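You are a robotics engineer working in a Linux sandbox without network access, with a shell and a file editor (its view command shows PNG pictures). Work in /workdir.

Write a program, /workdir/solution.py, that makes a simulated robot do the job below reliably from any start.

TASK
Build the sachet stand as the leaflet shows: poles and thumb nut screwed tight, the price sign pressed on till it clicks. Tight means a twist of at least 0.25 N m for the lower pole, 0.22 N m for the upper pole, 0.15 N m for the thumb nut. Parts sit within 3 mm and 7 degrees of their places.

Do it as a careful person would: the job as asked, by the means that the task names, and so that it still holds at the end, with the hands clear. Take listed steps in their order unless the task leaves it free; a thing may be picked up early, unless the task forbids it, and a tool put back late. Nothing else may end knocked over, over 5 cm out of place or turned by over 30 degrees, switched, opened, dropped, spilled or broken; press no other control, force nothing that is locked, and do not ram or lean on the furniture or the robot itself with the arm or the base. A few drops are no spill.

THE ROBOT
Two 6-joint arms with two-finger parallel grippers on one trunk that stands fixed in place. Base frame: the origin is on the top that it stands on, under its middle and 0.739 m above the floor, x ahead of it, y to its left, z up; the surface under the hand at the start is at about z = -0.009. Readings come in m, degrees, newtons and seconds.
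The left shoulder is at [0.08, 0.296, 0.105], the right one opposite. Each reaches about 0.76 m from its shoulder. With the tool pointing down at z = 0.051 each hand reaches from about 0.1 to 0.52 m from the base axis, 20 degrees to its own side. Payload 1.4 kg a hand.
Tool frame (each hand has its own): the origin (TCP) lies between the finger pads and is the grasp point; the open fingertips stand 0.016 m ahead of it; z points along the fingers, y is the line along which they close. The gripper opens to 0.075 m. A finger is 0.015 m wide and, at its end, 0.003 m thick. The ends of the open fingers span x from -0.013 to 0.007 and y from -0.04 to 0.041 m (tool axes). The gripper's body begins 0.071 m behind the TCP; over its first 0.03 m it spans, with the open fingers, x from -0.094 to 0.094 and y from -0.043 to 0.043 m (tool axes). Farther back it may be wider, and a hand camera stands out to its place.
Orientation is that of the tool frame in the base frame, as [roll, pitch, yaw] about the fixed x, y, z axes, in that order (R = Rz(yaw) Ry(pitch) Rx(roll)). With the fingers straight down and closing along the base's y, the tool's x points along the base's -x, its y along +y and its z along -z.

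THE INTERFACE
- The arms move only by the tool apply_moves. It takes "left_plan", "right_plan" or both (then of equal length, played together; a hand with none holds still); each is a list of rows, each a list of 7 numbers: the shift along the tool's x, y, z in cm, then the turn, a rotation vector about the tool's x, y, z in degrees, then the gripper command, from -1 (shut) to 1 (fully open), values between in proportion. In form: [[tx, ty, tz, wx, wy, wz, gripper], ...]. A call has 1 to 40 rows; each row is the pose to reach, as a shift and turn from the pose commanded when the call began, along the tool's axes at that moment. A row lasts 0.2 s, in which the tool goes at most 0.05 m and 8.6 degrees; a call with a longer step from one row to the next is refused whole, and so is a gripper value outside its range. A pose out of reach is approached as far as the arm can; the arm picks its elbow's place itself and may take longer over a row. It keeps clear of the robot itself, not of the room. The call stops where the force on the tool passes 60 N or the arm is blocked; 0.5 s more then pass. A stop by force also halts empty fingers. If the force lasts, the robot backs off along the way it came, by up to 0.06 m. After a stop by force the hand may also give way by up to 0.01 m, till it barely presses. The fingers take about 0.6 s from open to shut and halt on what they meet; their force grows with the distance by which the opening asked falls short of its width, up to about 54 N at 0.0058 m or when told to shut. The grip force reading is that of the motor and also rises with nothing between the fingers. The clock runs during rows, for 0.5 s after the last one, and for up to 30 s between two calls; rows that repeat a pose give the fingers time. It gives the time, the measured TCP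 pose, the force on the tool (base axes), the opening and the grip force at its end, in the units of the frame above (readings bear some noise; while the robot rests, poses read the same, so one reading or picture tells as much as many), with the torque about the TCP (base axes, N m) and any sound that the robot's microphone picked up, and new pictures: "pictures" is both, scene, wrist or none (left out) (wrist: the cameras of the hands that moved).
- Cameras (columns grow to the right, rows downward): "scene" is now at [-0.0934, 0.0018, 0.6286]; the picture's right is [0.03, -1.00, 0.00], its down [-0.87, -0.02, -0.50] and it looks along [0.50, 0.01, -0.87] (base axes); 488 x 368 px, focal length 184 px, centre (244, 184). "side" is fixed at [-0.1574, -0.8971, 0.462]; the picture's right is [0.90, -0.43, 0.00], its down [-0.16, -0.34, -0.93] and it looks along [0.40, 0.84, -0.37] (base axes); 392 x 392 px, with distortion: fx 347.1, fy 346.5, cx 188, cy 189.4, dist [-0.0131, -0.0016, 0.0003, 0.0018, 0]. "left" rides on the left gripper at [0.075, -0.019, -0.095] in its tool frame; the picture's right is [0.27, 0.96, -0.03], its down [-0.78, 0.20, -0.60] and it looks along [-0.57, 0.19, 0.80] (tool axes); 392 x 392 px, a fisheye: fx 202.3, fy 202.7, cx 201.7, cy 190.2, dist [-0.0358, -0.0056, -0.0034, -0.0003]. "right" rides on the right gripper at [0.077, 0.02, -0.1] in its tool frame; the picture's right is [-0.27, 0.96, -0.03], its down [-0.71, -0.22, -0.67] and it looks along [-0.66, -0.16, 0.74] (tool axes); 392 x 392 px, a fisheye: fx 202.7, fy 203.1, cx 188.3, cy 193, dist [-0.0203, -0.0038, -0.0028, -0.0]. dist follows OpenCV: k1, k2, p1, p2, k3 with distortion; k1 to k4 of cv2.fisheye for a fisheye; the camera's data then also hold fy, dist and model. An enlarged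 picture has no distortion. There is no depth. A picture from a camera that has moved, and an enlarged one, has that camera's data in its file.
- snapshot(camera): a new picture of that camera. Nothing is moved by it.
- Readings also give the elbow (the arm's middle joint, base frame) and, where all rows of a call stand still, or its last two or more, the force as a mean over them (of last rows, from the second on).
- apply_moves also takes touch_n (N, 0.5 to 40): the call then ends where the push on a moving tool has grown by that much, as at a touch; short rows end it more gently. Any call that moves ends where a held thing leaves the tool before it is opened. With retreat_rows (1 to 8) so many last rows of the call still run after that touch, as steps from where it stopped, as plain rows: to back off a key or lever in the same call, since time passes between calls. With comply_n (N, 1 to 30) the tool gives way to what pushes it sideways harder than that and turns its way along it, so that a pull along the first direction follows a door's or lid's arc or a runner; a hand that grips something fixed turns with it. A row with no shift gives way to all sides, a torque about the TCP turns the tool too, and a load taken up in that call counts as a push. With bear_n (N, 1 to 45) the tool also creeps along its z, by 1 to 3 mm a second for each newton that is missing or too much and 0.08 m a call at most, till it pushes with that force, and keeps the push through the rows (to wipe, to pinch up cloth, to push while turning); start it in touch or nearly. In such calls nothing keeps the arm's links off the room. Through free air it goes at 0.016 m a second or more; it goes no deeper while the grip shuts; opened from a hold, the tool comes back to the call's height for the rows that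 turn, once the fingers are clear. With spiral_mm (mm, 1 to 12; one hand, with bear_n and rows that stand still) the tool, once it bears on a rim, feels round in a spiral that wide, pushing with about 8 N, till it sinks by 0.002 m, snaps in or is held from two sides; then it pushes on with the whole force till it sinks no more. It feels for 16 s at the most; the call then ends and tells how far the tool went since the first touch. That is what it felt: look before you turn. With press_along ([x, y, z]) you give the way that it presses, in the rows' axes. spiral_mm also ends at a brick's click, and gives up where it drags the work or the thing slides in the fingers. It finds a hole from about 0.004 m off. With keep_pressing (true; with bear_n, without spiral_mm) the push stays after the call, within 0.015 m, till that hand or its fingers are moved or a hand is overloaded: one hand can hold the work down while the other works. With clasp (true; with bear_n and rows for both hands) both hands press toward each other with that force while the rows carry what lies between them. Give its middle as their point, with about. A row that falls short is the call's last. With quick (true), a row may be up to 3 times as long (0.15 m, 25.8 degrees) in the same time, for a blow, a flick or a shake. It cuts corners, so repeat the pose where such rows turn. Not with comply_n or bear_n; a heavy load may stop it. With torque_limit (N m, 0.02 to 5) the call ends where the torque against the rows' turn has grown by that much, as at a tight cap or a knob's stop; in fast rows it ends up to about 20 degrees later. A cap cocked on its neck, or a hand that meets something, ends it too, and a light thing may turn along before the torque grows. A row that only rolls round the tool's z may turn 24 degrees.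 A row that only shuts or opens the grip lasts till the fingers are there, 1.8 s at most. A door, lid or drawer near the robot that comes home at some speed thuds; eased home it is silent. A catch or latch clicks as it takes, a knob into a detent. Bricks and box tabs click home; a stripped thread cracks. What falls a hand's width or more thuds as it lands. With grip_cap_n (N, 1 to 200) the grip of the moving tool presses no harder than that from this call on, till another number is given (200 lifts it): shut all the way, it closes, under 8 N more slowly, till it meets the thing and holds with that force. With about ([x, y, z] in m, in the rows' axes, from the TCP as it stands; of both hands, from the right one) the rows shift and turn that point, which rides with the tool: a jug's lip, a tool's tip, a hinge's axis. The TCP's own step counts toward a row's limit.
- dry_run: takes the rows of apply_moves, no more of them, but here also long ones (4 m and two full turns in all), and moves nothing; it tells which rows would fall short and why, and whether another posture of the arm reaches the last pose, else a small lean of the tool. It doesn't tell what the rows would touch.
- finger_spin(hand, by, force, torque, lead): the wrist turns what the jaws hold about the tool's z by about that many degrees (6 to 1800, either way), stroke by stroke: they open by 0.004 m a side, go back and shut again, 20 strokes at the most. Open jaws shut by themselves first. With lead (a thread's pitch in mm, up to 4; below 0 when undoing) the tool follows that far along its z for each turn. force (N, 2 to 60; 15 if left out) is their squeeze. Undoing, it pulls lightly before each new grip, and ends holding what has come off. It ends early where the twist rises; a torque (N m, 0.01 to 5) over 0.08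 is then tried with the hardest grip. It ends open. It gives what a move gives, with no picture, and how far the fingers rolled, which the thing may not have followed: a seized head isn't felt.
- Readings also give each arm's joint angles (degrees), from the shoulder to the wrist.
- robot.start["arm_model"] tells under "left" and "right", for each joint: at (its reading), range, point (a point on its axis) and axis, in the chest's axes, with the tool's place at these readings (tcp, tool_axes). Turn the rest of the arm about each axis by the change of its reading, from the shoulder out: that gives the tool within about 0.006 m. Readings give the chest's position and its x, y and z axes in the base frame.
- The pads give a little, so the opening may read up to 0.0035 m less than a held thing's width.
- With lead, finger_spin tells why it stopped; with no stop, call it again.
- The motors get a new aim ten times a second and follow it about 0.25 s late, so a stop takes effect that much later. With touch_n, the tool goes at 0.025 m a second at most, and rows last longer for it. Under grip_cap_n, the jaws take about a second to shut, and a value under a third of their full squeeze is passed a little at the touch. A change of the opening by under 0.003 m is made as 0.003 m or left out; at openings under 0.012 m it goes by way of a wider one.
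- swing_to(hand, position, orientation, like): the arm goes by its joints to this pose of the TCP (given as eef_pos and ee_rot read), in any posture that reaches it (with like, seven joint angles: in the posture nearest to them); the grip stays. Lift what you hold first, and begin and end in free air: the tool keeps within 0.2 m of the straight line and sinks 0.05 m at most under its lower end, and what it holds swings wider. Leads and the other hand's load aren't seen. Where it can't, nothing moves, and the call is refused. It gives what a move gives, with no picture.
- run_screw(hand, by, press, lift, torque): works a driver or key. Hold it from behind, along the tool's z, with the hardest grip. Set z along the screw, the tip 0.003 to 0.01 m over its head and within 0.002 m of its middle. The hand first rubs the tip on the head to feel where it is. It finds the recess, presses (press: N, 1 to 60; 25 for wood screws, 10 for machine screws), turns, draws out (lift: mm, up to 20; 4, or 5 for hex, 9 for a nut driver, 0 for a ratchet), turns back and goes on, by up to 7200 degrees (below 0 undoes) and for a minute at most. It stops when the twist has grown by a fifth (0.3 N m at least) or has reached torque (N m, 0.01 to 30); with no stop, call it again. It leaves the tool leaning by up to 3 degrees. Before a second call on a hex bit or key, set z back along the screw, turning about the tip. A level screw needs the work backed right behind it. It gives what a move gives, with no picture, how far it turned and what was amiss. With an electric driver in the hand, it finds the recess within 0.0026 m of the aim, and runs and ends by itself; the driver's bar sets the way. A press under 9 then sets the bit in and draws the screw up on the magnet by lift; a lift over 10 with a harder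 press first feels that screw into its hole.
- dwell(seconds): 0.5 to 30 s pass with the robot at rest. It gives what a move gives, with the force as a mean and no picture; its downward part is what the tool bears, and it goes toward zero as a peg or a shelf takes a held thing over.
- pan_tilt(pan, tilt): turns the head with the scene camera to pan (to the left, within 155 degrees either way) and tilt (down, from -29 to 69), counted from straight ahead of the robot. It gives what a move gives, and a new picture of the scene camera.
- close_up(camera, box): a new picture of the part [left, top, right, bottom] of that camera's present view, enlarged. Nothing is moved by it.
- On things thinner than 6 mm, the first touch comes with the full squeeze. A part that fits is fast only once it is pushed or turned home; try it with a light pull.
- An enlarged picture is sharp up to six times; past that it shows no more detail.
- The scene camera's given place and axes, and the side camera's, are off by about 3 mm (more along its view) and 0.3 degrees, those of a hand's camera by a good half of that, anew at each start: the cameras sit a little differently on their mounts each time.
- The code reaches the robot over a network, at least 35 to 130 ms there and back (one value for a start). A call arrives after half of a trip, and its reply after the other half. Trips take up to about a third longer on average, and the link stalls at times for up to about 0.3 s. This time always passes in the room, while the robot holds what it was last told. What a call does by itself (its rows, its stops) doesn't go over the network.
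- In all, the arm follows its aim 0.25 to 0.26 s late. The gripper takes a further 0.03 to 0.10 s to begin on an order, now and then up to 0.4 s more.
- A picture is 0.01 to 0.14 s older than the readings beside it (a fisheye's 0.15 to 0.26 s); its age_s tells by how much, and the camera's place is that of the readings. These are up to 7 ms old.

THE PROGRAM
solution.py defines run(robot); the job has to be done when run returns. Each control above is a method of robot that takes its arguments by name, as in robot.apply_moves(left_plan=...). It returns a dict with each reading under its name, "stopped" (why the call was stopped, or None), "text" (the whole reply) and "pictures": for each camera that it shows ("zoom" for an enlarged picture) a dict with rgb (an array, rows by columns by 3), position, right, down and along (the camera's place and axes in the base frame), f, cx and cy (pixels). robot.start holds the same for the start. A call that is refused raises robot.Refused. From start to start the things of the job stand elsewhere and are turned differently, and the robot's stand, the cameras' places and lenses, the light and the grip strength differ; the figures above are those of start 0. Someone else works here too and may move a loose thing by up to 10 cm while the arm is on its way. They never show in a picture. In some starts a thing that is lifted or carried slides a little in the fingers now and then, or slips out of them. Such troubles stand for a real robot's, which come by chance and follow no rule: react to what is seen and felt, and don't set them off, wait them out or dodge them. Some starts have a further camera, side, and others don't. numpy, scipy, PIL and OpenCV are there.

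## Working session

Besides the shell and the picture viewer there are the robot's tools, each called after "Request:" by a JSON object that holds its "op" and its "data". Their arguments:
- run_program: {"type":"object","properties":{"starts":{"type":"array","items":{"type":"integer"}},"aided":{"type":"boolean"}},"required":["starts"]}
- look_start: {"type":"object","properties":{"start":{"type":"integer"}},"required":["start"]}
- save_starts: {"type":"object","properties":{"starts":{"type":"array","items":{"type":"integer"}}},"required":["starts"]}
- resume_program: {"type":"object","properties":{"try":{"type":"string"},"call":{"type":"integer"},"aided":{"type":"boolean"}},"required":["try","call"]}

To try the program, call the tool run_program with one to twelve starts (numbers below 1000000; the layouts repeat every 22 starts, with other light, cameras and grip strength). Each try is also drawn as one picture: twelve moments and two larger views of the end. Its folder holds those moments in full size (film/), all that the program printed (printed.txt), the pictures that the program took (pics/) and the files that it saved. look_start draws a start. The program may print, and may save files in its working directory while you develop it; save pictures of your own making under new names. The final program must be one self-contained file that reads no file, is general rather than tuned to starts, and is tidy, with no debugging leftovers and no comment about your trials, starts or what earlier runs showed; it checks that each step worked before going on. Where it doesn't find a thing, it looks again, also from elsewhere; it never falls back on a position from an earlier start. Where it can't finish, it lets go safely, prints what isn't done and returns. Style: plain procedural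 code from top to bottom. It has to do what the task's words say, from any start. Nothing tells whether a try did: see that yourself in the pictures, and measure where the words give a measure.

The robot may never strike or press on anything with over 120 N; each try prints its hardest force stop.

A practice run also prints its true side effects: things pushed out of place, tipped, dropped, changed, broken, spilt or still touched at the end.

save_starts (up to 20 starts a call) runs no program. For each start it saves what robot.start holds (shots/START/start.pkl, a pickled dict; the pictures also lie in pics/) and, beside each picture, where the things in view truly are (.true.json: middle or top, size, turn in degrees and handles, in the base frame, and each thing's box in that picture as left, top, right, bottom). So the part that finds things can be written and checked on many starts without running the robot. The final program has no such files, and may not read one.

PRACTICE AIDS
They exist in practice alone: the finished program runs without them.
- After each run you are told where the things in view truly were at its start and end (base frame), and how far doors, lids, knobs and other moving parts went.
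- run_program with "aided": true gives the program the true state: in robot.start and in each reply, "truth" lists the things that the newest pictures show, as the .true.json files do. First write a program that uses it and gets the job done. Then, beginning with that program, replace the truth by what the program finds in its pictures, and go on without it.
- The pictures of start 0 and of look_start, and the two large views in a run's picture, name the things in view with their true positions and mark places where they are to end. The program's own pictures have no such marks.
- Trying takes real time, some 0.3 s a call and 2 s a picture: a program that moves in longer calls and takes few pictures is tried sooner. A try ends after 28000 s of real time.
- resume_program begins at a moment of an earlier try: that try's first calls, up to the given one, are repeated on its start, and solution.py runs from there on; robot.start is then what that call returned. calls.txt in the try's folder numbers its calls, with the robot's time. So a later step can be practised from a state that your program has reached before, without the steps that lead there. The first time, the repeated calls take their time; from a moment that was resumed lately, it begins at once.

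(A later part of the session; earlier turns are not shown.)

```bash
cd /workdir && cat src/h_steps.py
```

```text
# ---------------------------------------------------------------- joining

TIP, SHOULDER, PITCH = 232.7, 210.6, 1.25
STACK = {
    "collar": Record(edges=(42, 32), seat=18, grasps=[low_pinch(0, 0, tilt, 10, 2.5) for tilt in (10, 20, 30)]),
    "lower pole": Record(edges=(42,), thread=38, seat=32, torque=0.25, grasps=[pinch(0, 58, 0, 10, 3)]),
    "upper pole": Record(edges=(116,), thread=112, seat=106, torque=0.22, grasps=[pinch(0, 57, 0, 35, 5)]),
    "hub": Record(edges=(TIP, SHOULDER), seat=180, grasps=[low_pinch(0, 0, 42, 9, 5)]),
    "cover": Record(edges=(TIP, SHOULDER), seat=202, grasps=[low_pinch(1, 0, 40, 12, 1)]),
    "nut": Record(edges=(TIP,), thread=220, seat=SHOULDER, torque=0.15, grasps=[low_pinch(1, 0, 40, 12, 3)]),
    "sign": Record(edges=(TIP,), seat=222.7, grasps=[low_pinch(0, 0, 41, 6, 6)]),
}
STIFFNESS = np.array([1.4, 1.4, 1.4, 0.175, 0.175, 0.175])  # N m per degree
MOUNTED = spread((0.3, 0.3, 0.5), (0.5, 0.5, 4))
HOVER = 0.02


def on_axis(height):
    """The foot's frame, raised to a height of the drawings."""
    return where(named("foot")) @ up(height * MM * size())


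def height_of(part):
    return relation(part, named("foot"))[0][2, 3] / (MM * size())


def stand():
    """The foot and all that is on it, from the bottom up."""
    built = [part for part in W.parts if part.parent is named("foot") or part.parent is named("hub")]
    return [named("foot")] + sorted(built, key=height_of)


def outward(arm):
    """The direction from the arm's base to the stand, in degrees about the foot's axis."""
    return heading((on_axis(0) - arm.base.pose)[:, 3]) - heading(on_axis(0)[:, 0])


def sight_stand(cameras, drift=0.3):
    """Measure the top of the stand, which may have drifted by so many mm. False if it wasn't there when last in view."""
    loosen(named("foot"), spread((drift, drift, 0), 0))
    tops = [part for part in stand() if part.name != "hook"][-2:]
    answers = [look(camera, part, draws=4) for camera in cameras for part in tops]
    W.stand_seen = True in answers or W.stand_seen and False not in answers
    return W.stand_seen


def find_stand():
    """Make sure of the stand's place from afar, and search for it if it has been moved."""
    if W.stand_seen and sight_stand([W.scene], 1):
        return True
    for arm in W.arms:
        travel(arm, lookout(arm, 0), 1)
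    foot, hub, parts = named("foot"), named("hub"), stand()
    before = foot.pose
    for part in parts:
        part.found = False
    found = search(foot, 6 if len(parts) < 4 else 1)
    for part in parts:
        part.found = True
    if not found:
        reset(foot, W.table, before, FRESH)
    if hub.parent is foot:
        loosen(hub, spread(0, (0, 0, 15)))
        look(W.scene, hub, draws=30)
    W.stand_seen = False
    W.stand_seen = sight_stand([W.scene]) or found
    return W.stand_seen


def hover(arm, part, goal):
    """Bring the held part to just over the pose that goal() gives, correcting by sight."""
    if not go_to(arm, up(HOVER) @ goal() @ inverse(part.pose)):
        return False
    for lift in (0.01, 0.003):
        if not check_grip(arm, part) or slid(part) or not sight_stand((arm.camera, W.scene)):
            return False
        look(W.scene, part)
        glide(arm, up(lift) @ goal() @ inverse(part.pose), 0.003, rest=2)
    return check_grip(arm, part)


def spiral(radius, rows=38, loops=3):
    """Small shifts that wind out to the radius and come back to the middle."""
    along = np.linspace(0, 1, rows)
    out, angle = radius * np.interp(along, [0, 0.1, 0.85, 1], [0, 0.4, 1, 0]), 2 * np.pi * (loops * along + W.random.uniform())
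    return np.array([shift(x, y, 0) for x, y in zip(out * np.cos(angle), out * np.sin(angle))])


def look_anew(arm, part, tool):
    """Lift the held part off what it has caught on, to this tool pose, and measure both again."""
    glide(arm, tool, 0.002, rest=2)
    if not check_grip(arm, part):
        return False
    look(W.scene, part)
    return sight_stand((arm.camera, W.scene), 1)


def pass_edge(arm, part, spin, edge):
    """Lower the held part over an edge of the stud, feeling round for the hole where it catches."""
    def tool(height):
        return on_axis(edge + height) @ spin @ inverse(part.pose)

    for attempt in range(8):
        if attempt % 2:
            trace(arm, spiral((2.5 + attempt / 2) * MM) @ tool(-4), free=False)
        elif attempt and not look_anew(arm, part, tool(3)):
            return False
        glide(arm, tool(-5.5), 0.002, free=False)
        dbg('EDGE', part.name, edge, attempt, rel(part, named('foot')), height_of(part))
        if height_of(part) < edge - 2.5:
            return holds(arm, part) or lose(part)
    return False


def rate_turns(arm, tool, angles, opening, lift=0.0):
    """Scores for a tool pose, given in the foot's frame, turned about the stand's axis by each of the angles."""
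    tools = on_axis(0) @ turn("z", angles) @ tool
    return rate(arm, tools, stand(), opening, up(lift) @ tools)


def stroke(arm, tool, opening, lift=0.0):
    """The longest run of such turns that the arm can make, clockwise."""
    angles = outward(arm) - heading(-tool[:, 0]) + np.arange(100, -101, -5)
    able = dict(zip(angles, rate_turns(arm, tool, angles, opening, lift) > 0))
    return np.array(max((list(run) for ok, run in itertools.groupby(angles, able.get) if ok), key=len, default=[]))


def thread_on(arm, part, choose):
    """Fetch a part and get it over the stud, turned by the angle that choose() gives. Returns that turn, or None."""
    job = STACK[part.name]
    if not fetch(arm, part, all_round(job.grasps)) or not find_stand():
        return None
    angles = stroke(arm, up(job.edges[0] * MM * size()) @ inverse(part.pose), span(part), HOVER)
    if not len(angles):
        put_away(arm)
        return None
    spin = turn("z", choose(angles))
    if hover(arm, part, lambda: on_axis(job.edges[0]) @ spin):
        if all(pass_edge(arm, part, spin, edge) for edge in job.edges):
            return spin
        glide(arm, up((job.edges[0] + 20 - height_of(part)) * MM) @ where(arm), 0.003, rest=2)
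    if not part.found and norm((where(part) - on_axis(0))[:2, 3]) < 0.008:
        look_on_stud(arm, part)
    return None


def look_on_stud(arm, part):
    """See whether a part that has left the fingers over the stud has come to ride on it."""
    job, spin = STACK[part.name], turn("z", heading(relation(part, named("foot"))[0][:, 0]))
    work_fingers(arm, span(part))
    withdraw(arm)
    for height in getattr(job, "thread", job.seat), job.edges[-1]:
        reset(part, named("foot"), up(height * MM * size()) @ spin, MOUNTED)
        part.found, part.play = True, MOUNTED
        if look(arm.camera, part, draws=6) and look(W.scene, part) is not False:
            return True
    return lose(part)


def middle_of(angles):
    return angles.mean()


def mount(arm, part, height):
    """Let go of a part that now rides on the stud."""
    spin = turn("z", heading(relation(part, named("foot"))[0][:, 0]))
    let_go(arm, part)
    reset(part, named("foot"), up(height * MM * size()) @ spin, MOUNTED)
    part.play = MOUNTED


def withdraw(arm):
    glide(arm, where(arm) @ shift(0, 0, -0.04), rest=2)


def reach_for(arm, parts, grasps):
    """Bring the open fingers round one of these parts of the stand, by the handiest of the grasps. Returns that part, or None."""
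    if not find_stand():
        return None
    choices = list(itertools.product(parts, grasps))
    part, grasp = choices[rate(arm, np.array([where(part) @ grasp for part, grasp in choices]), stand(), span(parts[0])).argmax()]
    set_opening(arm, span(part))
    near = go_to(arm, where(part) @ grasp @ up(-0.04)) and sight_stand([arm.camera])
    return part if near and glide(arm, where(part) @ grasp, 0.005) else None


def is_seated(arm, part):
    """Look at a mounted part, and tell whether it is down on its seat."""
    loosen(part, spread((0, 0, 1), 0))
    seen = sight_stand((arm.camera, W.scene), 1.5) or find_stand()
    dbg('HEIGHT', part.name, seen, height_of(part) - STACK[part.name].seat)
    return seen and height_of(part) < STACK[part.name].seat + 2.5


def slip_on(arm, name):
    """Put the collar, the hub or the cover on."""
    part, seat = named(name), STACK[name].seat
    if part.parent is not named("foot"):
        spin = thread_on(arm, part, middle_of)
        if spin is None:
            return False
        for _ in range(12):
            height = height_of(part)
            if height < seat + 1.5:
                break
            tool = on_axis(max(height - 12, seat - 3)) @ spin @ inverse(part.pose)
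            glide(arm, tool, 0.002, free=False)
            if height_of(part) > max(height - 2, seat + 1.5):
                trace(arm, spiral(2 * MM, 14, 1) @ tool, free=False)
        dbg('SEAT', height_of(part) - seat)
        if name == "hub":
            swivel(arm, wrapped(slot_place(arm) - heading(relation(part, named("foot"))[0][:, 0]), 60))
        mount(arm, part, seat if height_of(part) < seat + 3 else height_of(part))
        withdraw(arm)
    if is_seated(arm, part):
        return True
    attach(part, W.table, MOUNTED)
    return False


def swivel(arm, angle):
    """Turn the tool about the stand's axis."""
    tool = up(1 * MM) @ inverse(on_axis(0)) @ where(arm)
    return trace(arm, on_axis(0) @ turn("z", np.linspace(0, angle, int(abs(angle) / 4) + 2)) @ tool, free=False)


def twist(arm):
    """The torque that the tool feels about the stand's axis, against a clockwise turn."""
    lever = (where(arm) - on_axis(0))[:3, 3]
    return W.reply[arm.name + "_ft_torque"][2] + np.cross(lever, W.reply[arm.name + "_contact_force"])[2]


def bear(arm, tool, force):
    """Aim the motors so that the tool, held at this true pose, presses straight down the stand's axis with the force."""
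    q = joints_for(arm.base.pose, tool)
    axes, pivots = joint_axes(link_poses(arm.base.pose, q))
    lead = -force * np.cross(axes, on_axis(0)[:3, 3] - pivots)[:, 2] / STIFFNESS
    aim = np.clip(read_joints(arm, q) + lead, *JOINT_RANGE)
    return send(arm, link_poses(arm.nominal, np.linspace(joints_for(arm.nominal, arm.aim), aim, 3)[[1, 2, 2, 2]])[5])


def tighten(arm, torque, force):
    """With the hardest grip, press and turn on by single degrees till the twist is well over the torque. Returns the twist reached."""
    work_fingers(arm, 0, grip_cap_n=200)
    tool, twists = inverse(on_axis(0)) @ where(arm), []
    while len(twists) < 18 and sum(value > torque + 0.17 for value in twists) < 2 and max(twists, default=0) < torque + 0.25:
        bear(arm, on_axis(0) @ turn("z", -1 - len(twists)) @ tool, force)
        twists.append(twist(arm))
    dbg('TIGHT', np.array(twists), W.reply[arm.name + "_contact_force"])
    bear(arm, where(arm), 0)
    return max(twists)


def run_down(arm, part):
    """Turn the part stroke by stroke with a light grip till it resists; then tighten it. True if it is tight."""
    job, resists, force = STACK[part.name], False, 8
    for count in range(70):
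        tool = up(height_of(part) * MM * size()) @ job.grasps[0]
        angles = stroke(arm, tool, span(part))
        if len(angles) < 6:
            return False
        sits = resists or height_of(part) < job.seat - 0.8
        now = angles.mean() + wrapped(heading(-relation(arm, named("foot"))[0][:, 0]) - angles.mean())
        set_opening(arm, span(part))
        trace(arm, on_axis(0) @ turn("z", np.linspace(now, angles[0], int(abs(angles[0] - now) / 7) + 2)) @ tool, rest=2)
        if sits or count % 3 == 0:
            loosen(part, spread((0, 0, 0.4), (0, 0, 10)))
            if not sight_stand([arm.camera] + [W.scene] * bool(sits), 2 if sits else 0.5) or height_of(part) > job.thread + 8:
                return False
        if sits and height_of(part) < job.seat + 2.5:
            settle(arm, on_axis(0) @ turn("z", angles[0]) @ tool, 1.2 * MM)
            if tighten(arm, job.torque, force) > job.torque + 0.1:
                let_go(arm, part)
                return True
            force = min(force + 5, 18)
        set_opening(arm, 0)
        whole = trace(arm, on_axis(0) @ turn("z", angles) @ tool, free=False, grip_cap_n=17 if part.name == "nut" else 22, torque_limit=0.2)
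        dbg('TWIST', count, whole, round(twist(arm), 2), 'h', round(height_of(part) - job.seat, 1), len(angles))
        if arm.opening < width_of(part) / 2:
            return lose(part)
        resists = not whole or twist(arm) > 0.18
        swept = 90 + wrapped(angles[0] - heading(-relation(arm, named("foot"))[0][:, 0]) - 90)
        part.pose = up(-PITCH * MM * swept / 360) @ turn("z", -swept) @ part.pose
    return False


def screw_on(arm, name):
    """Put a pole or the nut on its thread, run it down and tighten it."""
    part, job = named(name), STACK[name]
    if part.parent is not named("foot"):
        spin = thread_on(arm, part, lambda angles: angles[len(angles) // 8])
        if spin is None:
            return False
        glide(arm, on_axis(job.thread - 4) @ spin @ inverse(part.pose), 0.002, free=False)
        dbg('THREAD', height_of(part) - job.thread)
        tool = up((height_of(part) - 3) * MM * size()) @ spin @ inverse(part.pose)
        angles = stroke(arm, tool, span(part))
        angles = angles - 360 * np.round(angles[:1] / 360)
        trace(arm, on_axis(0) @ turn("z", np.r_[0, angles[angles < 0]]) @ tool, free=False)
        mount(arm, part, job.thread - 0.4)
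    elif not reach_for(arm, [part], all_round(job.grasps)):
        return False
    tight = run_down(arm, part)
    work_fingers(arm, span(part), grip_cap_n=200)
    withdraw(arm)
    return tight and is_seated(arm, part)


def press_on(arm, name):
    """Put the sign on the stud and press harder and harder till it clicks."""
    part, seat = named(name), STACK[name].seat
    if part.parent is not named("foot"):
        W.clicked = False
        spin = thread_on(arm, part, middle_of)
        if spin is None:
            return False
        glide(arm, on_axis(seat) @ spin @ inverse(part.pose), 0.002, free=False)
    elif reach_for(arm, [part], all_round(STACK[name].grasps)):
        work_fingers(arm, 0)
    else:
        return False
    tool = where(arm)
    for force in range(6, 40, 4):
        if W.clicked or not bear(arm, tool, force):
            break
        dbg('PRESS', force, rel(part, named('foot')), height_of(part))
    bear(arm, up(-1.5 * MM) @ tool, 0)
    mount(arm, part, seat + 2 * (not W.clicked))
    withdraw(arm)
    return is_seated(arm, part) and W.clicked


# ---------------------------------------------------------------- the hooks

HOOK_GRASP = low_pinch(23, 180, 36, 8, 3)
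FLOOR, RIM = 4, 22


def pocket(slot, height):
    """A hook's pose in the hub's frame: in the slot at this angle, with its underside at this height."""
    return turn("z", slot) @ shift(19.55 * MM * size(), 0, height * MM * size())


def hook_tool():
    """The tool, in the foot's frame, that holds a hook over a slot along the foot's x."""
    return up(STACK["hub"].seat * MM * size()) @ pocket(0, RIM) @ leaning(1) @ HOOK_GRASP


def slot_place(arm):
    """The angle about the foot's axis where a slot is filled, so that the hook can then bring the next slot there."""
    angles = stroke(arm, hook_tool(), 0.026, HOVER)
    return max(angles.mean() - 30, min(angles[-1] + 15, angles.mean())) if len(angles) else outward(arm) + 180


def free_slots():
    taken = [heading(part.pose[:, 0]) for part in W.parts if part.parent is named("hub")]
    return np.array([slot for slot in range(0, 360, 60) if all(abs(wrapped(slot - other)) > 30 for other in taken)])


def hub_angle():
    return heading(named("hub").pose[:, 0])


def leaning(share):
    """The tilt that lets one corner of a hook's head dip into its pocket first."""
    return turn("y", -8 * share) @ turn("x", -6 * share)


def rate_slots(arm):
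    return rate_turns(arm, hook_tool(), hub_angle() + free_slots(), 0.026, HOVER)


def sink_hook(arm, hook, slot):
    """Work the held hook's head into the pocket under it and down to the floor."""
    hub = named("hub")

    def tool(height, share=0.0):
        return where(hub) @ pocket(slot, height) @ leaning(share) @ inverse(hook.pose)

    def depth():
        return relation(hook, hub)[0][2, 3] / (MM * size())

    state = lambda: gap(np.eye(4), inverse(where(hub) @ pocket(slot, RIM)) @ where(hook)) / spread(1, 1)
    for attempt in range(6):
        glide(arm, tool(RIM - 3.5, 1), 0.002, free=False); dbg('HOOK down', state())
        trace(arm, spiral((2.5 + attempt / 3) * MM) @ tool(RIM - 3.5, 1), rest=2, free=False)
        loosen(hub, MOUNTED)
        if not check_grip(arm, hook):
            return False
        for camera in (arm.camera, W.scene):
            look(camera, hub, draws=4)
        dbg('HOOK wiggled', state())
        if depth() < RIM - 0.8:
            trace(arm, spiral(1.5 * MM, 24, 2) @ np.array([tool(RIM - 6 + 2 * share, share) for share in np.linspace(1, 0, 24)]), free=False)
            dbg('HOOK level', state())
            stuck = 0
            while depth() > FLOOR + 1.2 and stuck < 3:
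                before = depth()
                trace(arm, spiral((1 + stuck) * MM, 12, 1) @ tool(max(before - 7, FLOOR - 4)), free=False)
                stuck += depth() > before - 1
                dbg('HOOK deeper', state())
            if check_grip(arm, hook) and depth() < FLOOR + 2.5:
                return True
        loosen(hub, MOUNTED)
        if not holds(arm, hook) or not look_anew(arm, hook, tool(RIM + 5, depth() > RIM - 2)) or slid(hook):
            break
    glide(arm, up(0.02) @ where(arm), rest=2)
    return False


def bring_slot(arm):
    """With the hub in its grasp, the hand turns the nearest free slot to where it is filled, or as near as it can."""
    hub, reach = named("hub"), stroke(arm, relation(arm, named("foot"))[0], 0.026)
    if len(free_slots()) and len(reach):
        reach = reach - 360 * np.round(reach.mean() / 360)
        wanted = wrapped(slot_place(arm) - hub_angle() - free_slots())
        angle = np.clip(wanted[np.argmin(np.abs(wanted - reach.mean()))], reach[-1], reach[0])
        swivel(arm, angle)
        hub.pose = hub.pose @ turn("z", angle)
    loosen(hub, MOUNTED)


def turn_hub(arm):
    """Turn the hub by one of its hooks, or by its rim if it has none."""
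    hooks = [part for part in W.parts if part.parent is named("hub")]
    part = reach_for(arm, hooks, [HOOK_GRASP]) if hooks else reach_for(arm, [named("hub")], all_round(STACK["hub"].grasps))
    if part:
        work_fingers(arm, 0)
        bring_slot(arm)
        let_go(arm, part)
        withdraw(arm)
        sight_stand((arm.camera, W.scene))


def urgency(hook):
    """A held hook goes in first, and then the one that is hardest to get at, since each hook on the hub takes room."""
    if is_arm(hook.parent) or not hook.found:
        return 9 if hook.found else -9
    ease = max(rate_grasps(arm, hook, where(hook), grasps_of(hook)).max() for arm in W.arms)
    return 6 - ease if ease > 1 else ease


def hang(arm, count):
    """Drop hooks into the hub's slots till it has so many."""
    hub = named("hub")
    if len(free_slots()) <= 6 - count:
        return True
    for _ in range(4):
        if rate_slots(arm).max() < 0 and put_away(arm):
            turn_hub(arm)
    loose = [part for part in W.parts if part.name == "hook" and part.parent is not hub]
    hook = max(loose, key=urgency)
    if not fetch(arm, hook, HOOK_GRASP[None]) or not find_stand() or rate_slots(arm).max() < 0:
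        return False
    off = np.abs(wrapped(hub_angle() + free_slots() - slot_place(arm)))
    slot = free_slots()[np.argmin(off + 360 * (rate_slots(arm) < 0))]
    if not hover(arm, hook, lambda: where(hub) @ pocket(slot, RIM + 1.3) @ leaning(1)) or not sink_hook(arm, hook, slot):
        return False
    reset(hook, hub, pocket(slot, FLOOR), spread((0.3, 0.3, 1), (1, 2, 1)))
    hook.play = spread(0.5, 2)
    bring_slot(arm)
    let_go(arm, hook)
    withdraw(arm)
    sight_stand((arm.camera, W.scene))
    if not any([look(camera, hook, draws=4) for camera in (arm.camera, W.scene)]):
        return lose(hook)
    dbg('HOOK end', gap(np.eye(4), inverse(pocket(slot, FLOOR)) @ hook.pose) / spread(1, 1))
    return True


# ---------------------------------------------------------------- the job

STEPS = [(slip_on, "collar"), (screw_on, "lower pole"), (screw_on, "upper pole"), (slip_on, "hub"),
         *[(hang, count) for count in range(1, 7)], (slip_on, "cover"), (screw_on, "nut"), (press_on, "sign")]


def attempt(step, what):
    """One try at a step, by the arm that is nearer to the stand."""
    for arm in W.arms:
        arm.barred = []
    try:
        done = step(min(W.arms, key=lambda arm: norm((on_axis(0) - arm.base.pose)[:2, 3])), what)
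    except W.robot.Refused as refusal:
        print("The robot refused a call:", refusal)
        return False
    dbg('STEP', what, done)
    return done


def finish():
    """Put down what the hands still hold, and take them clear."""
    for arm in W.arms:
        try:
            if put_away(arm):
                park(arm)
        except W.robot.Refused as refusal:
            print("The robot refused a call:", refusal)


def run(robot):
    begin(robot)
    survey()
    left = list(STEPS)
    while left and named("foot").found and any(attempt(*left[0]) for _ in range(6)):
        left.pop(0)
    finish()
    for step, what in left:
        print("Not done:", f"hook {what}" if step is hang else what)
    if not left:
        print("The sachet stand is built.")
```

```bash
cd /workdir && cat src/g_find.py
```

```text
# ---------------------------------------------------------------- finding

CELL = 0.0025
PLAN = np.stack(np.meshgrid(np.arange(-0.06, 0.72, CELL), np.arange(-0.78, 0.84, CELL), 0, indexing="ij"), -1)[:, :, 0]
FOOT_PLATE = kind("steel", [disc(69.5, 17.5, 18)])
SIGN_BASE = kind("red", KINDS["sign"].solids, [ring(4, 33)])
SURE = {"steel": 0.5, "white": 0.5, "blue": 0.48}
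FRESH, AWRY = spread((3, 3, 0.2), (0.1, 0.1, 8)), spread(4, (10, 10, 8))


def panorama():
    """The head's view of the table, joined from enlarged pictures."""
    height, width = W.scene.lens["rgb"].shape[:2]
    boxes = [np.array([x, y, x + 0.25, y + 0.25]) * [width, height, width, height] for x in (0.02, 0.257, 0.494, 0.73) for y in (0.29, 0.53)]
    tiles = [W.robot.close_up(camera="scene", box=box.astype(int).tolist())["pictures"]["zoom"] for box in boxes]
    whole = dict(tiles[0], rgb=np.zeros((int(1.94 * height), int(3.8 * width), 3), np.uint8))
    for tile in tiles:
        k = whole["f"] / tile["f"]
        fitting = np.array([[k, 0, whole["cx"] - k * tile["cx"]], [0, k, whole["cy"] - k * tile["cy"]]])
        cv2.warpAffine(tile["rgb"], fitting, whole["rgb"].shape[1::-1], whole["rgb"], borderMode=cv2.BORDER_TRANSPARENT)
    return developed(W.scene, whole)


def from_above(view):
    """The picture laid on the table's plan, with x along its rows; NaN where it doesn't reach."""
    pixels = pixels_of(view, carry(relation(W.table, view.camera)[0], PLAN.reshape(-1, 3)))
    return cv2.remap(cv2.GaussianBlur(view.rgb, (0, 0), 1), pixels.reshape(len(PLAN), -1, 2).astype(np.float32), None,
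                     cv2.INTER_LINEAR, borderValue=(np.nan,) * 3)


def straight_edge(plan, facing, length, xs, ys):
    """The pose, within these bounds, of the best edge of this length beyond which it gets brighter, and its score (-1 to 1)."""
    level, best = np.log(plan.mean(2) + 25), []
    inside = (PLAN[..., :2] > [xs[0], ys[0]]).all(2) & (PLAN[..., :2] < [xs[1], ys[1]]).all(2)
    for angle in facing + np.arange(-25, 25.1, 0.7):
        across, along = turn("z", angle)[:2, :2].T
        rise = (across[0] * cv2.Sobel(level, -1, 0, 1, ksize=5) + across[1] * cv2.Sobel(level, -1, 1, 0, ksize=5)) / 128
        line = np.zeros((2 * int(length / CELL / 2) + 1,) * 2, np.float32)
        cv2.line(line, *[tuple(np.round(len(line) // 2 * (1 + way * along[::-1])).astype(int).tolist()) for way in (-1, 1)], 1)
        score = np.where(inside, cv2.filter2D(np.nan_to_num(np.clip(rise / 0.02 - 1, -1, 1)), -1, line / line.sum()), -1)
        best.append((shift(*PLAN.reshape(-1, 3)[score.argmax()]) @ turn("z", angle), score.max()))
    return max(best, key=lambda edge: edge[1])


def map_room(view):
    """Find the side wall and the leaflets, which lean back from their lower edges."""
    plan = from_above(view)
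    wall, score = straight_edge(plan, 90, 0.4, (0.3, 0.5), (0.3, 0.82))
    W.scenery = [(wall, block((8, 60), (-900, 900), (-50, 1200)))] * int(score > -0.3)
    dbg('WALL', score, wall[:2, 3], heading(wall[:, 0]))
    left = 0.45
    for _ in range(2):
        edge, score = straight_edge(plan, 0, 0.4, (0.3, 0.6), (left - 0.65, left))
        dbg('LEAFLET', score, edge[:2, 3], heading(edge[:, 0]))
        W.scenery += [(edge @ turn("y", 35), block((-3, 150), (-212, 212), (0, 320)))] * int(score > 0.2)
        left = edge[1, 3] - 0.45
    W.scenery += [(arm.nominal, block((-38, 38), (-102, 102), (0, 25))) for arm in W.arms]


def hidden(camera, points, pose=None):
    """Whether the robot or a known thing stands between the camera, here or at a pose, and each of these points of the table."""
    eye = inverse(where(camera) if pose is None else pose)
    rays, depth = carry(eye @ where(W.table), points), np.ones(len(points))
    for T, solids, _ in blockers(camera, None) + [(where(W.table) @ T, [body], False) for T, body, *_ in W.scenery + MAST[:1]]:
        for body in solids:
            depth = np.minimum(depth, entry_depth(body.planes @ inverse(eye @ T), rays))
    return depth < 1


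def map_clutter(view):
    """Take whatever else is coloured or brighter than the table for a low obstacle."""
    plan = np.nan_to_num(from_above(view))
    grey = plan.mean(2).clip(0, 255).astype(np.uint8)
    busy = (grey > 1.3 * cv2.medianBlur(grey, 41) + 12) | (np.max([tint(plan, colour) for colour in PAINTS], axis=0) > 0.33)
    covered = hidden(W.scene, PLAN[1::3, 1::3].reshape(-1, 3)).reshape(len(PLAN[1::3]), -1)
    covered = cv2.dilate(cv2.resize(covered.astype(np.uint8), grey.shape[::-1]) | (grey == 0), np.ones((7, 7)))
    outlines = cv2.findContours(cv2.dilate(busy.astype(np.uint8), np.ones((3, 3))), cv2.RETR_EXTERNAL, cv2.CHAIN_APPROX_NONE)[0]
    W.clutter = [(T, body) for T, body in W.clutter if hidden(W.scene, T[None, :3, 3])[0]]
    for line in outlines:
        (column, row), radius = cv2.minEnclosingCircle(line)
        if 2.2 < radius < 55 and cv2.contourArea(line) > 0.8 * radius ** 2 and covered[line[:, 0, 1], line[:, 0, 0]].mean() < 0.5:
            W.clutter.append((shift(*PLAN[round(row), round(column)]), disc(radius * CELL / MM, 0, 20, sides=8)))


def resting(part, rotation):
    """The pose in which a part, so turned, lies on the plane z = 0 with its middle over the origin."""
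    corners = carry(scaled(rotation), np.vstack([body.corners for body in part.kind.bodies]))
    return shift(*-carry(scaled(rotation), part.kind.middle[None])[0, :2], -corners[:, 2].min()) @ rotation


def tipped(part, angle):
    """The rest of a part that has tipped over by this angle."""
    return resting(part, turn("y", abs(angle) / 40) @ turn("x", angle) if part.name == "hook" else turn("y", angle))


def on_plane(view, pixels, height):
    """The points at a height over the table that these pixels show."""
    eye = relation(view.camera, W.table)[0]
    rays = rays_of(view, pixels) @ eye[:3, :3].T
    return eye[:3, 3] + rays * (height - eye[2, 3]) / rays[:, 2:]


def guesses(view, part, spots):
    """Scored poses near the spots where the part's outline lies on edges of the picture, for each way that it can rest."""
    shape, eye = FOOT_PLATE if part.name == "foot" else part.kind, relation(W.table, view.camera)[0]
    slope = slopes(view, shape.colour, 2) @ [1, 1j]
    grain = slope ** 2 / (np.abs(slope) ** 2 + (0.05 if shape.colour in HUES else 0.02) ** 2)
    long = part.name == "hook" or part.name.endswith("pole")
    rests = [(angle, tipped(part, angle)) for angle in {"foot": [0], "hook": [0, 90, -90]}.get(part.name, [0, 90])]
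    for spot, seen in zip(spots, carry(eye, spots + [0, 0, 0.012])):
        pixel, reach = pixels_of(view, seen[None])[0], 0.024 * view.f / seen[2]
        (left, top), (right, bottom) = (np.maximum([pixel - reach, pixel + reach], 0) / 2).astype(int)
        near = grain[top:bottom, left:right]
        if near.size and (np.abs(near).mean() > 0.03 or part.name == "foot"):
            across = np.angle(near.sum()) / 2
            way = heading(np.subtract(*on_plane(view, np.array([pixel, pixel + [-np.sin(across), np.cos(across)]]), 0.012)))
            for angle, rest in rests:
                for yaw in [0] if not angle and part.name != "hook" else [way, way + 180] if long else range(0, 180, 30):
                    pose = shift(*spot) @ turn("z", yaw) @ rest
                    edges = outline(view, shape, eye @ pose, [], 60)
                    if edges.share > 0.5:
                        moved, score = best_shift(view, edges, np.eye(2) * (reach / 3) ** 2)
                        middle = carry(scaled(pose), shape.middle[None])
                        step = on_plane(view, pixels_of(view, carry(eye, middle)) + moved, middle[0, 2]) - middle
                        yield score, shift(*step[0]) @ pose


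def place_of(part, pose):
    return carry(scaled(pose), part.kind.middle[None])[0]


def is_open(view, part, places):
    """Whether the camera sees each of these places apart from the room and from the known parts that have this one's colour."""
    taken = [(relation(other, W.table)[0], body, size()) for other in W.parts for body in other.kind.bodies
             if other.found and hue_of(other.kind.colour) == hue_of(part.kind.colour)]
    taken += [(T, body, 1) for T, body in W.scenery]
    rays = relation(view.camera, W.table)[0][:3, 3] - places
    return distance_to(taken, places + np.arange(-0.02, 0.24, 0.005)[:, None, None] * rays / rays[:, 2:]).min(0) > 5 * MM


def times_refuted(pose, name):
    """How often a closer look has found no such part in this place."""
    return sum(norm(place_of(part, pose) - place) < 0.025 for part in W.parts if part.name == name for place in part.refuted)


def shows_marks(fit):
    return fit is not None and fit.edges.mark.any() and fit.weight[fit.edges.mark].mean() > 0.25


def lodged(view, part, pose, overlap=3 * MM):
    """The pose moved along the line of sight till the part rests on the table or on a known part, and its distance from such parts."""
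    middle, corners = place_of(part, pose), carry(scaled(pose), part.kind.corners)
    ray = relation(view.camera, W.table)[0][:3, 3] - middle
    steps = (np.arange(20 if part.lost else 1) * 2 * MM - corners[:, 2].min())[:, None] * ray / ray[2]
    others = [(relation(other, W.table)[0], body, size()) for other in W.parts if other.found for body in other.kind.bodies]
    room = distance_to(others, np.r_[corners, (corners + middle) / 2, [middle]] + steps[:, None]).min(1)
    first = np.argmax(room > np.r_[-overlap, np.full(len(room) - 1, -1 * MM)])
    return shift(*steps[first]) @ pose, room[first]


def is_coloured(view, fit):
    inside = ((fit.edges.pixels + fit.edges.pixels.mean(0)) / 2).astype(int)
    return max(np.median(tint(view.rgb[None, inside[:, 1], inside[:, 0]], colour)) for colour in PAINTS) > 0.35


def merit(fit):
    return fit.support * fit.share ** 0.3 if fit and fit.share > 0.45 else 0


def refined(view, part, pose):
    """A guess fitted to the picture. A part that has got lost and now touches another may lean on it."""
    eye, pose = relation(view.camera, W.table)[0], lodged(view, part, pose)[0]
    reset(part, W.table, pose, FRESH)
    fit = match(view, part, spread((2, 2, 0), (0, 0, 15)), 10) if part.name == "hub" else match(view, part, LYING, 2)
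    if not merit(fit) or part.kind.colour not in HUES and is_coloured(view, fit):
        return Record(name=part.name, score=0, pose=pose, awry=False)
    spin = turn("z", heading((eye @ fit.pose @ inverse(pose))[:, 0]))
    pose, room = lodged(view, part, shift(*place_of(part, eye @ fit.pose)) @ spin @ shift(*-place_of(part, pose)) @ pose)
    awry = part.lost and room < 1.5 * MM
    if part.lost and room < 0.012:
        reset(part, W.table, pose, FRESH)
        leaning = match(view, part, 1.5 * AWRY, 40)
        if merit(leaning) > merit(fit) + 0.05:
            tilted, room = lodged(view, part, eye @ leaning.pose, 8 * MM)
            if room < 4 * MM:
                fit, pose, awry = leaning, tilted, True
    score, upright = merit(fit) + 0.03 * pose[2, 2] + 0.05 * (part.name == "upper pole") - 0.05 * awry, pose[2, 2] > 0.7
    dbg('MARK', part.name, round(score, 2), pose[:3, 3], fit.edges.mark.any() and round(fit.weight[fit.edges.mark].mean(), 2), round(fit.weight[~fit.edges.mark].mean(), 2))
    if upright and part.name == "sign":
        pose = pose @ tipped(part, 180 * shows_marks(match(view, Record(**dict(vars(part), pose=pose, kind=SIGN_BASE)), LYING)))
    elif upright and part.name == "hub" and not shows_marks(fit):
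        score, pose = fit.weight[~fit.edges.mark].mean() - 0.25, pose @ tipped(part, 180)
    elif upright and part.name == "collar" and not shows_marks(fit):
        score -= 0.3
    return Record(name=part.name, score=score, pose=pose, awry=awry)


def with_stud(view, foot, score, pose):
    """A guess at the foot's plate, checked against its stud as long as that is bare."""
    pose = pose @ turn("z", heading(foot.pose[:, 0]))
    if len(stand()) == 1:
        reset(foot, W.table, pose, LYING)
        score = (score + merit(match(view, foot, LYING))) / 2
    return Record(name=foot.name, score=score, pose=pose, awry=False)


def sightings(view, part, spots):
    """The best of the guesses that differ from each other, each with its score and its pose on the table."""
    tried, ranked = [], sorted(guesses(view, part, spots), key=lambda guess: -guess[0])
    for score, pose in itertools.compress(ranked, ranked and is_open(view, part, np.array([place_of(part, pose) for _, pose in ranked]))):
        alike = [other for other in tried if norm(place_of(part, other) - place_of(part, pose)) < 0.02]
        if score > 0.2 and len(alike) < 6 and all(norm(gap(other, pose)[3:]) > 20 * DEG for other in alike):
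            tried.append(pose)
            yield with_stud(view, part, score, pose) if part.name == "foot" else refined(view, part, pose)
            if len(tried) == (48 if part.name == "hook" else 12):
                return


def missing():
    return [part for part in W.parts if not part.found and part.parent is W.table]


def adopt(view, part, option):
    """Take a sighting for the part, if the picture bears it out. Only a plain one counts as sure without a closer look."""
    reset(part, W.table, option.pose, AWRY if option.awry else FRESH)
    part.awry, part.play = option.awry, AWRY if option.awry else LYING
    part.found = any(other.parent is part for other in W.parts) or judge(view, part) is not False
    part.sure = option.pose[2, 2] > 0.99 and (part.kind.colour not in HUES or view.camera is W.scene and not part.lost)
    if part.found:
        W.clutter = [(T, body) for T, body in W.clutter if norm((T[:3, 3] - place_of(part, part.pose))[:2]) > body.half[0]]
    return part.found


def scan(view, spots, lenience=0.0):
    """Look for all missing parts at those of the spots that the picture shows. Returns which it shows, and the doubtful sightings."""
    pixels, doubtful = pixels_of(view, carry(relation(W.table, view.camera)[0], spots)), []
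    for colours in HUES, ("white", "steel"), ("steel",):
        shown = ((pixels > 0) & (pixels < view.rgb.shape[1::-1])).all(1) & ~hidden(view.camera, spots + [0, 0, 0.02])
        sought = {part.name: part for part in missing() if part.kind.colour in colours}
        options = [option for part in sought.values() for option in sightings(view, part, spots[shown])]
        for option in options:
            option.score -= 0.08 * min(times_refuted(option.pose, option.name), 2)
        for option in sorted(options, key=lambda option: -option.score):
            part = next((part for part in missing() if part.name == option.name), None)
            if part and is_open(view, part, place_of(part, option.pose)[None])[0]:
                if option.score < SURE.get(part.kind.colour, 0.6) - lenience or not adopt(view, part, option):
                    doubtful.append((option.score, place_of(part, option.pose)))
                dbg('OPTION', part.name, round(option.score, 2), option.pose[:3, 3], round(heading(option.pose[:, 0])), option.pose[2, :3], option.awry, part.found)
    return shown, doubtful


def peek(spots, interest, axis=(0, 0, 0)):
    """A picture from a hand, placed so that it shows as many of the interesting spots as can be and looks square across the axis."""
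    def worth(good, eyes):
        rays = eyes[..., :3, 3] - interest @ spots / interest.sum()
        return good @ interest / (1 + norm(rays, axis=-1) + (rays @ axis / 0.1) ** 2)

    options = []
    for arm in W.arms:
        for q, good in itertools.islice(zip(*viewpoints(arm, spots, worth, 0.17)), 20):
            eye = link_poses(arm.base.pose, q)[5] @ arm.camera.pose
            options.append((worth(good & ~hidden(arm.camera, spots + [0, 0, 0.01], eye), eye), arm, q, spots[good]))
    for _, arm, q, places in sorted(options, key=lambda option: -option[0]):
        if len(places) and travel(arm, q):
            return close_up(arm.camera, carry(relation(W.table, arm.camera)[0], places), 0.02)
    return None


def stud_length(view, pose):
    """How many mm of something narrow stand out beyond the end of a pole's body that has this pose in the camera's axes."""
    side = np.cross(pose[:3, 2], pose[:3, 3])
    axis = carry(scaled(pose), np.outer(np.arange(74, 92, 0.5), [0, 0, MM]))
    points = axis[:, None] + np.outer(np.arange(-11, 11.1, 0.5), side / norm(side) * MM)
    pixels = pixels_of(view, points.reshape(-1, 3)).reshape(len(axis), -1, 2).astype(np.float32)
    texture = norm(cv2.remap(slopes(view, "grey", 2), pixels / 2, None, cv2.INTER_LINEAR), axis=2) + 0.002
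    return np.log(texture[:, 13:-13].mean(1) / texture[:, np.r_[:9, -9:0]].mean(1) / 1.5).clip(0, 0.5).sum()


def examine(part):
    """Make sure from near by how a part lies: on which of its faces, and a pole which way round."""
    before = Record(pose=part.pose, awry=part.awry)
    spot = place_of(part, part.pose) * [1, 1, 0]
    view = peek(spot + ring(part.kind.radius + 0.01, 0.01, 8)[1:], np.ones(8), part.pose[:3, 2] * part.name.endswith("pole"))
    if view and part.name.endswith("pole"):
        fit, flip = match(view, part, 2 * FRESH, 6), up(74 * MM * size()) @ turn("y", 180)
        dbg('STUD', fit and (stud_length(view, fit.pose), stud_length(view, fit.pose @ flip)))
        if fit and stud_length(view, fit.pose @ flip) > stud_length(view, fit.pose):
            reset(part, W.table, part.pose @ flip, part.play)
        loosen(part, FRESH)
        judge(view, part, draws=6)
    elif view:
        part.found = False
        scan(view, spot[None], 0.1)
        if not part.found:
            reset(part, W.table, before.pose, FRESH)
    part.found = part.sure = True


def table_spots():
    spots = PLAN[::12, ::12].reshape(-1, 3)
    reach = np.min([norm(spots - arm.nominal[:3, 3], axis=1) for arm in W.arms], axis=0)
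    return spots[(reach < 0.64) & (spots[:, 1] > -0.62) & (distance_to([(T, body, 1) for T, body in W.scenery] + MAST, spots + [0, 0, 0.01]) > 0)]


def search(part, rounds=9):
    """Look for a missing part from the head, and then from the hands where it is likely to be or the head can't see."""
    dbg('SEARCH', part.name)
    spots = table_spots()
    prior = 1 + 4 * (norm((spots - where(part)[:3, 3])[:, :2], axis=1) < 0.13)
    interest = prior.astype(float)
    for count in range(rounds):
        for arm in W.arms * (count < 2):
            travel(arm, lookout(arm, count), 1)
        view = panorama()
        shown, doubtful = scan(view, spots, 0.02 * count)
        map_clutter(view)
        if part.found:
            return True
        interest = np.minimum(interest, np.where(shown, 0.05, 99) * prior)
        if count == 1:
            for score, place in doubtful:
                interest[norm(spots - place, axis=1).argmin()] += 60 * score ** 2
        view = count and peek(spots, interest)
        if view:
            interest[scan(view, spots, 0.02 * count)[0]] *= 0.02
    return part.found


def survey():
    """Raise the arms, find the room and the parts, and learn the arms' errors."""
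    for arm in W.arms:
        stops = [arm.q, arm.q - [0, 20, 0, 0, 0, 0], lookout(arm, 0)]
        follow(arm, np.vstack([between(arm, a, b, 0.03, 5) for a, b in zip(stops, stops[1:])]))
    W.head.pose = lens_pose(order("pan_tilt", pan=3, tilt=60)["pictures"]["scene"])
    view = panorama()
    map_room(view)
    scan(view, table_spots())
    map_clutter(view)
    for arm in W.arms:
        relax(arm)
    for arm in W.arms:
        calibrate(arm, 4)
        park(arm)
    map_room(view)
    for part in W.parts:
        if not part.found:
            search(part)
```

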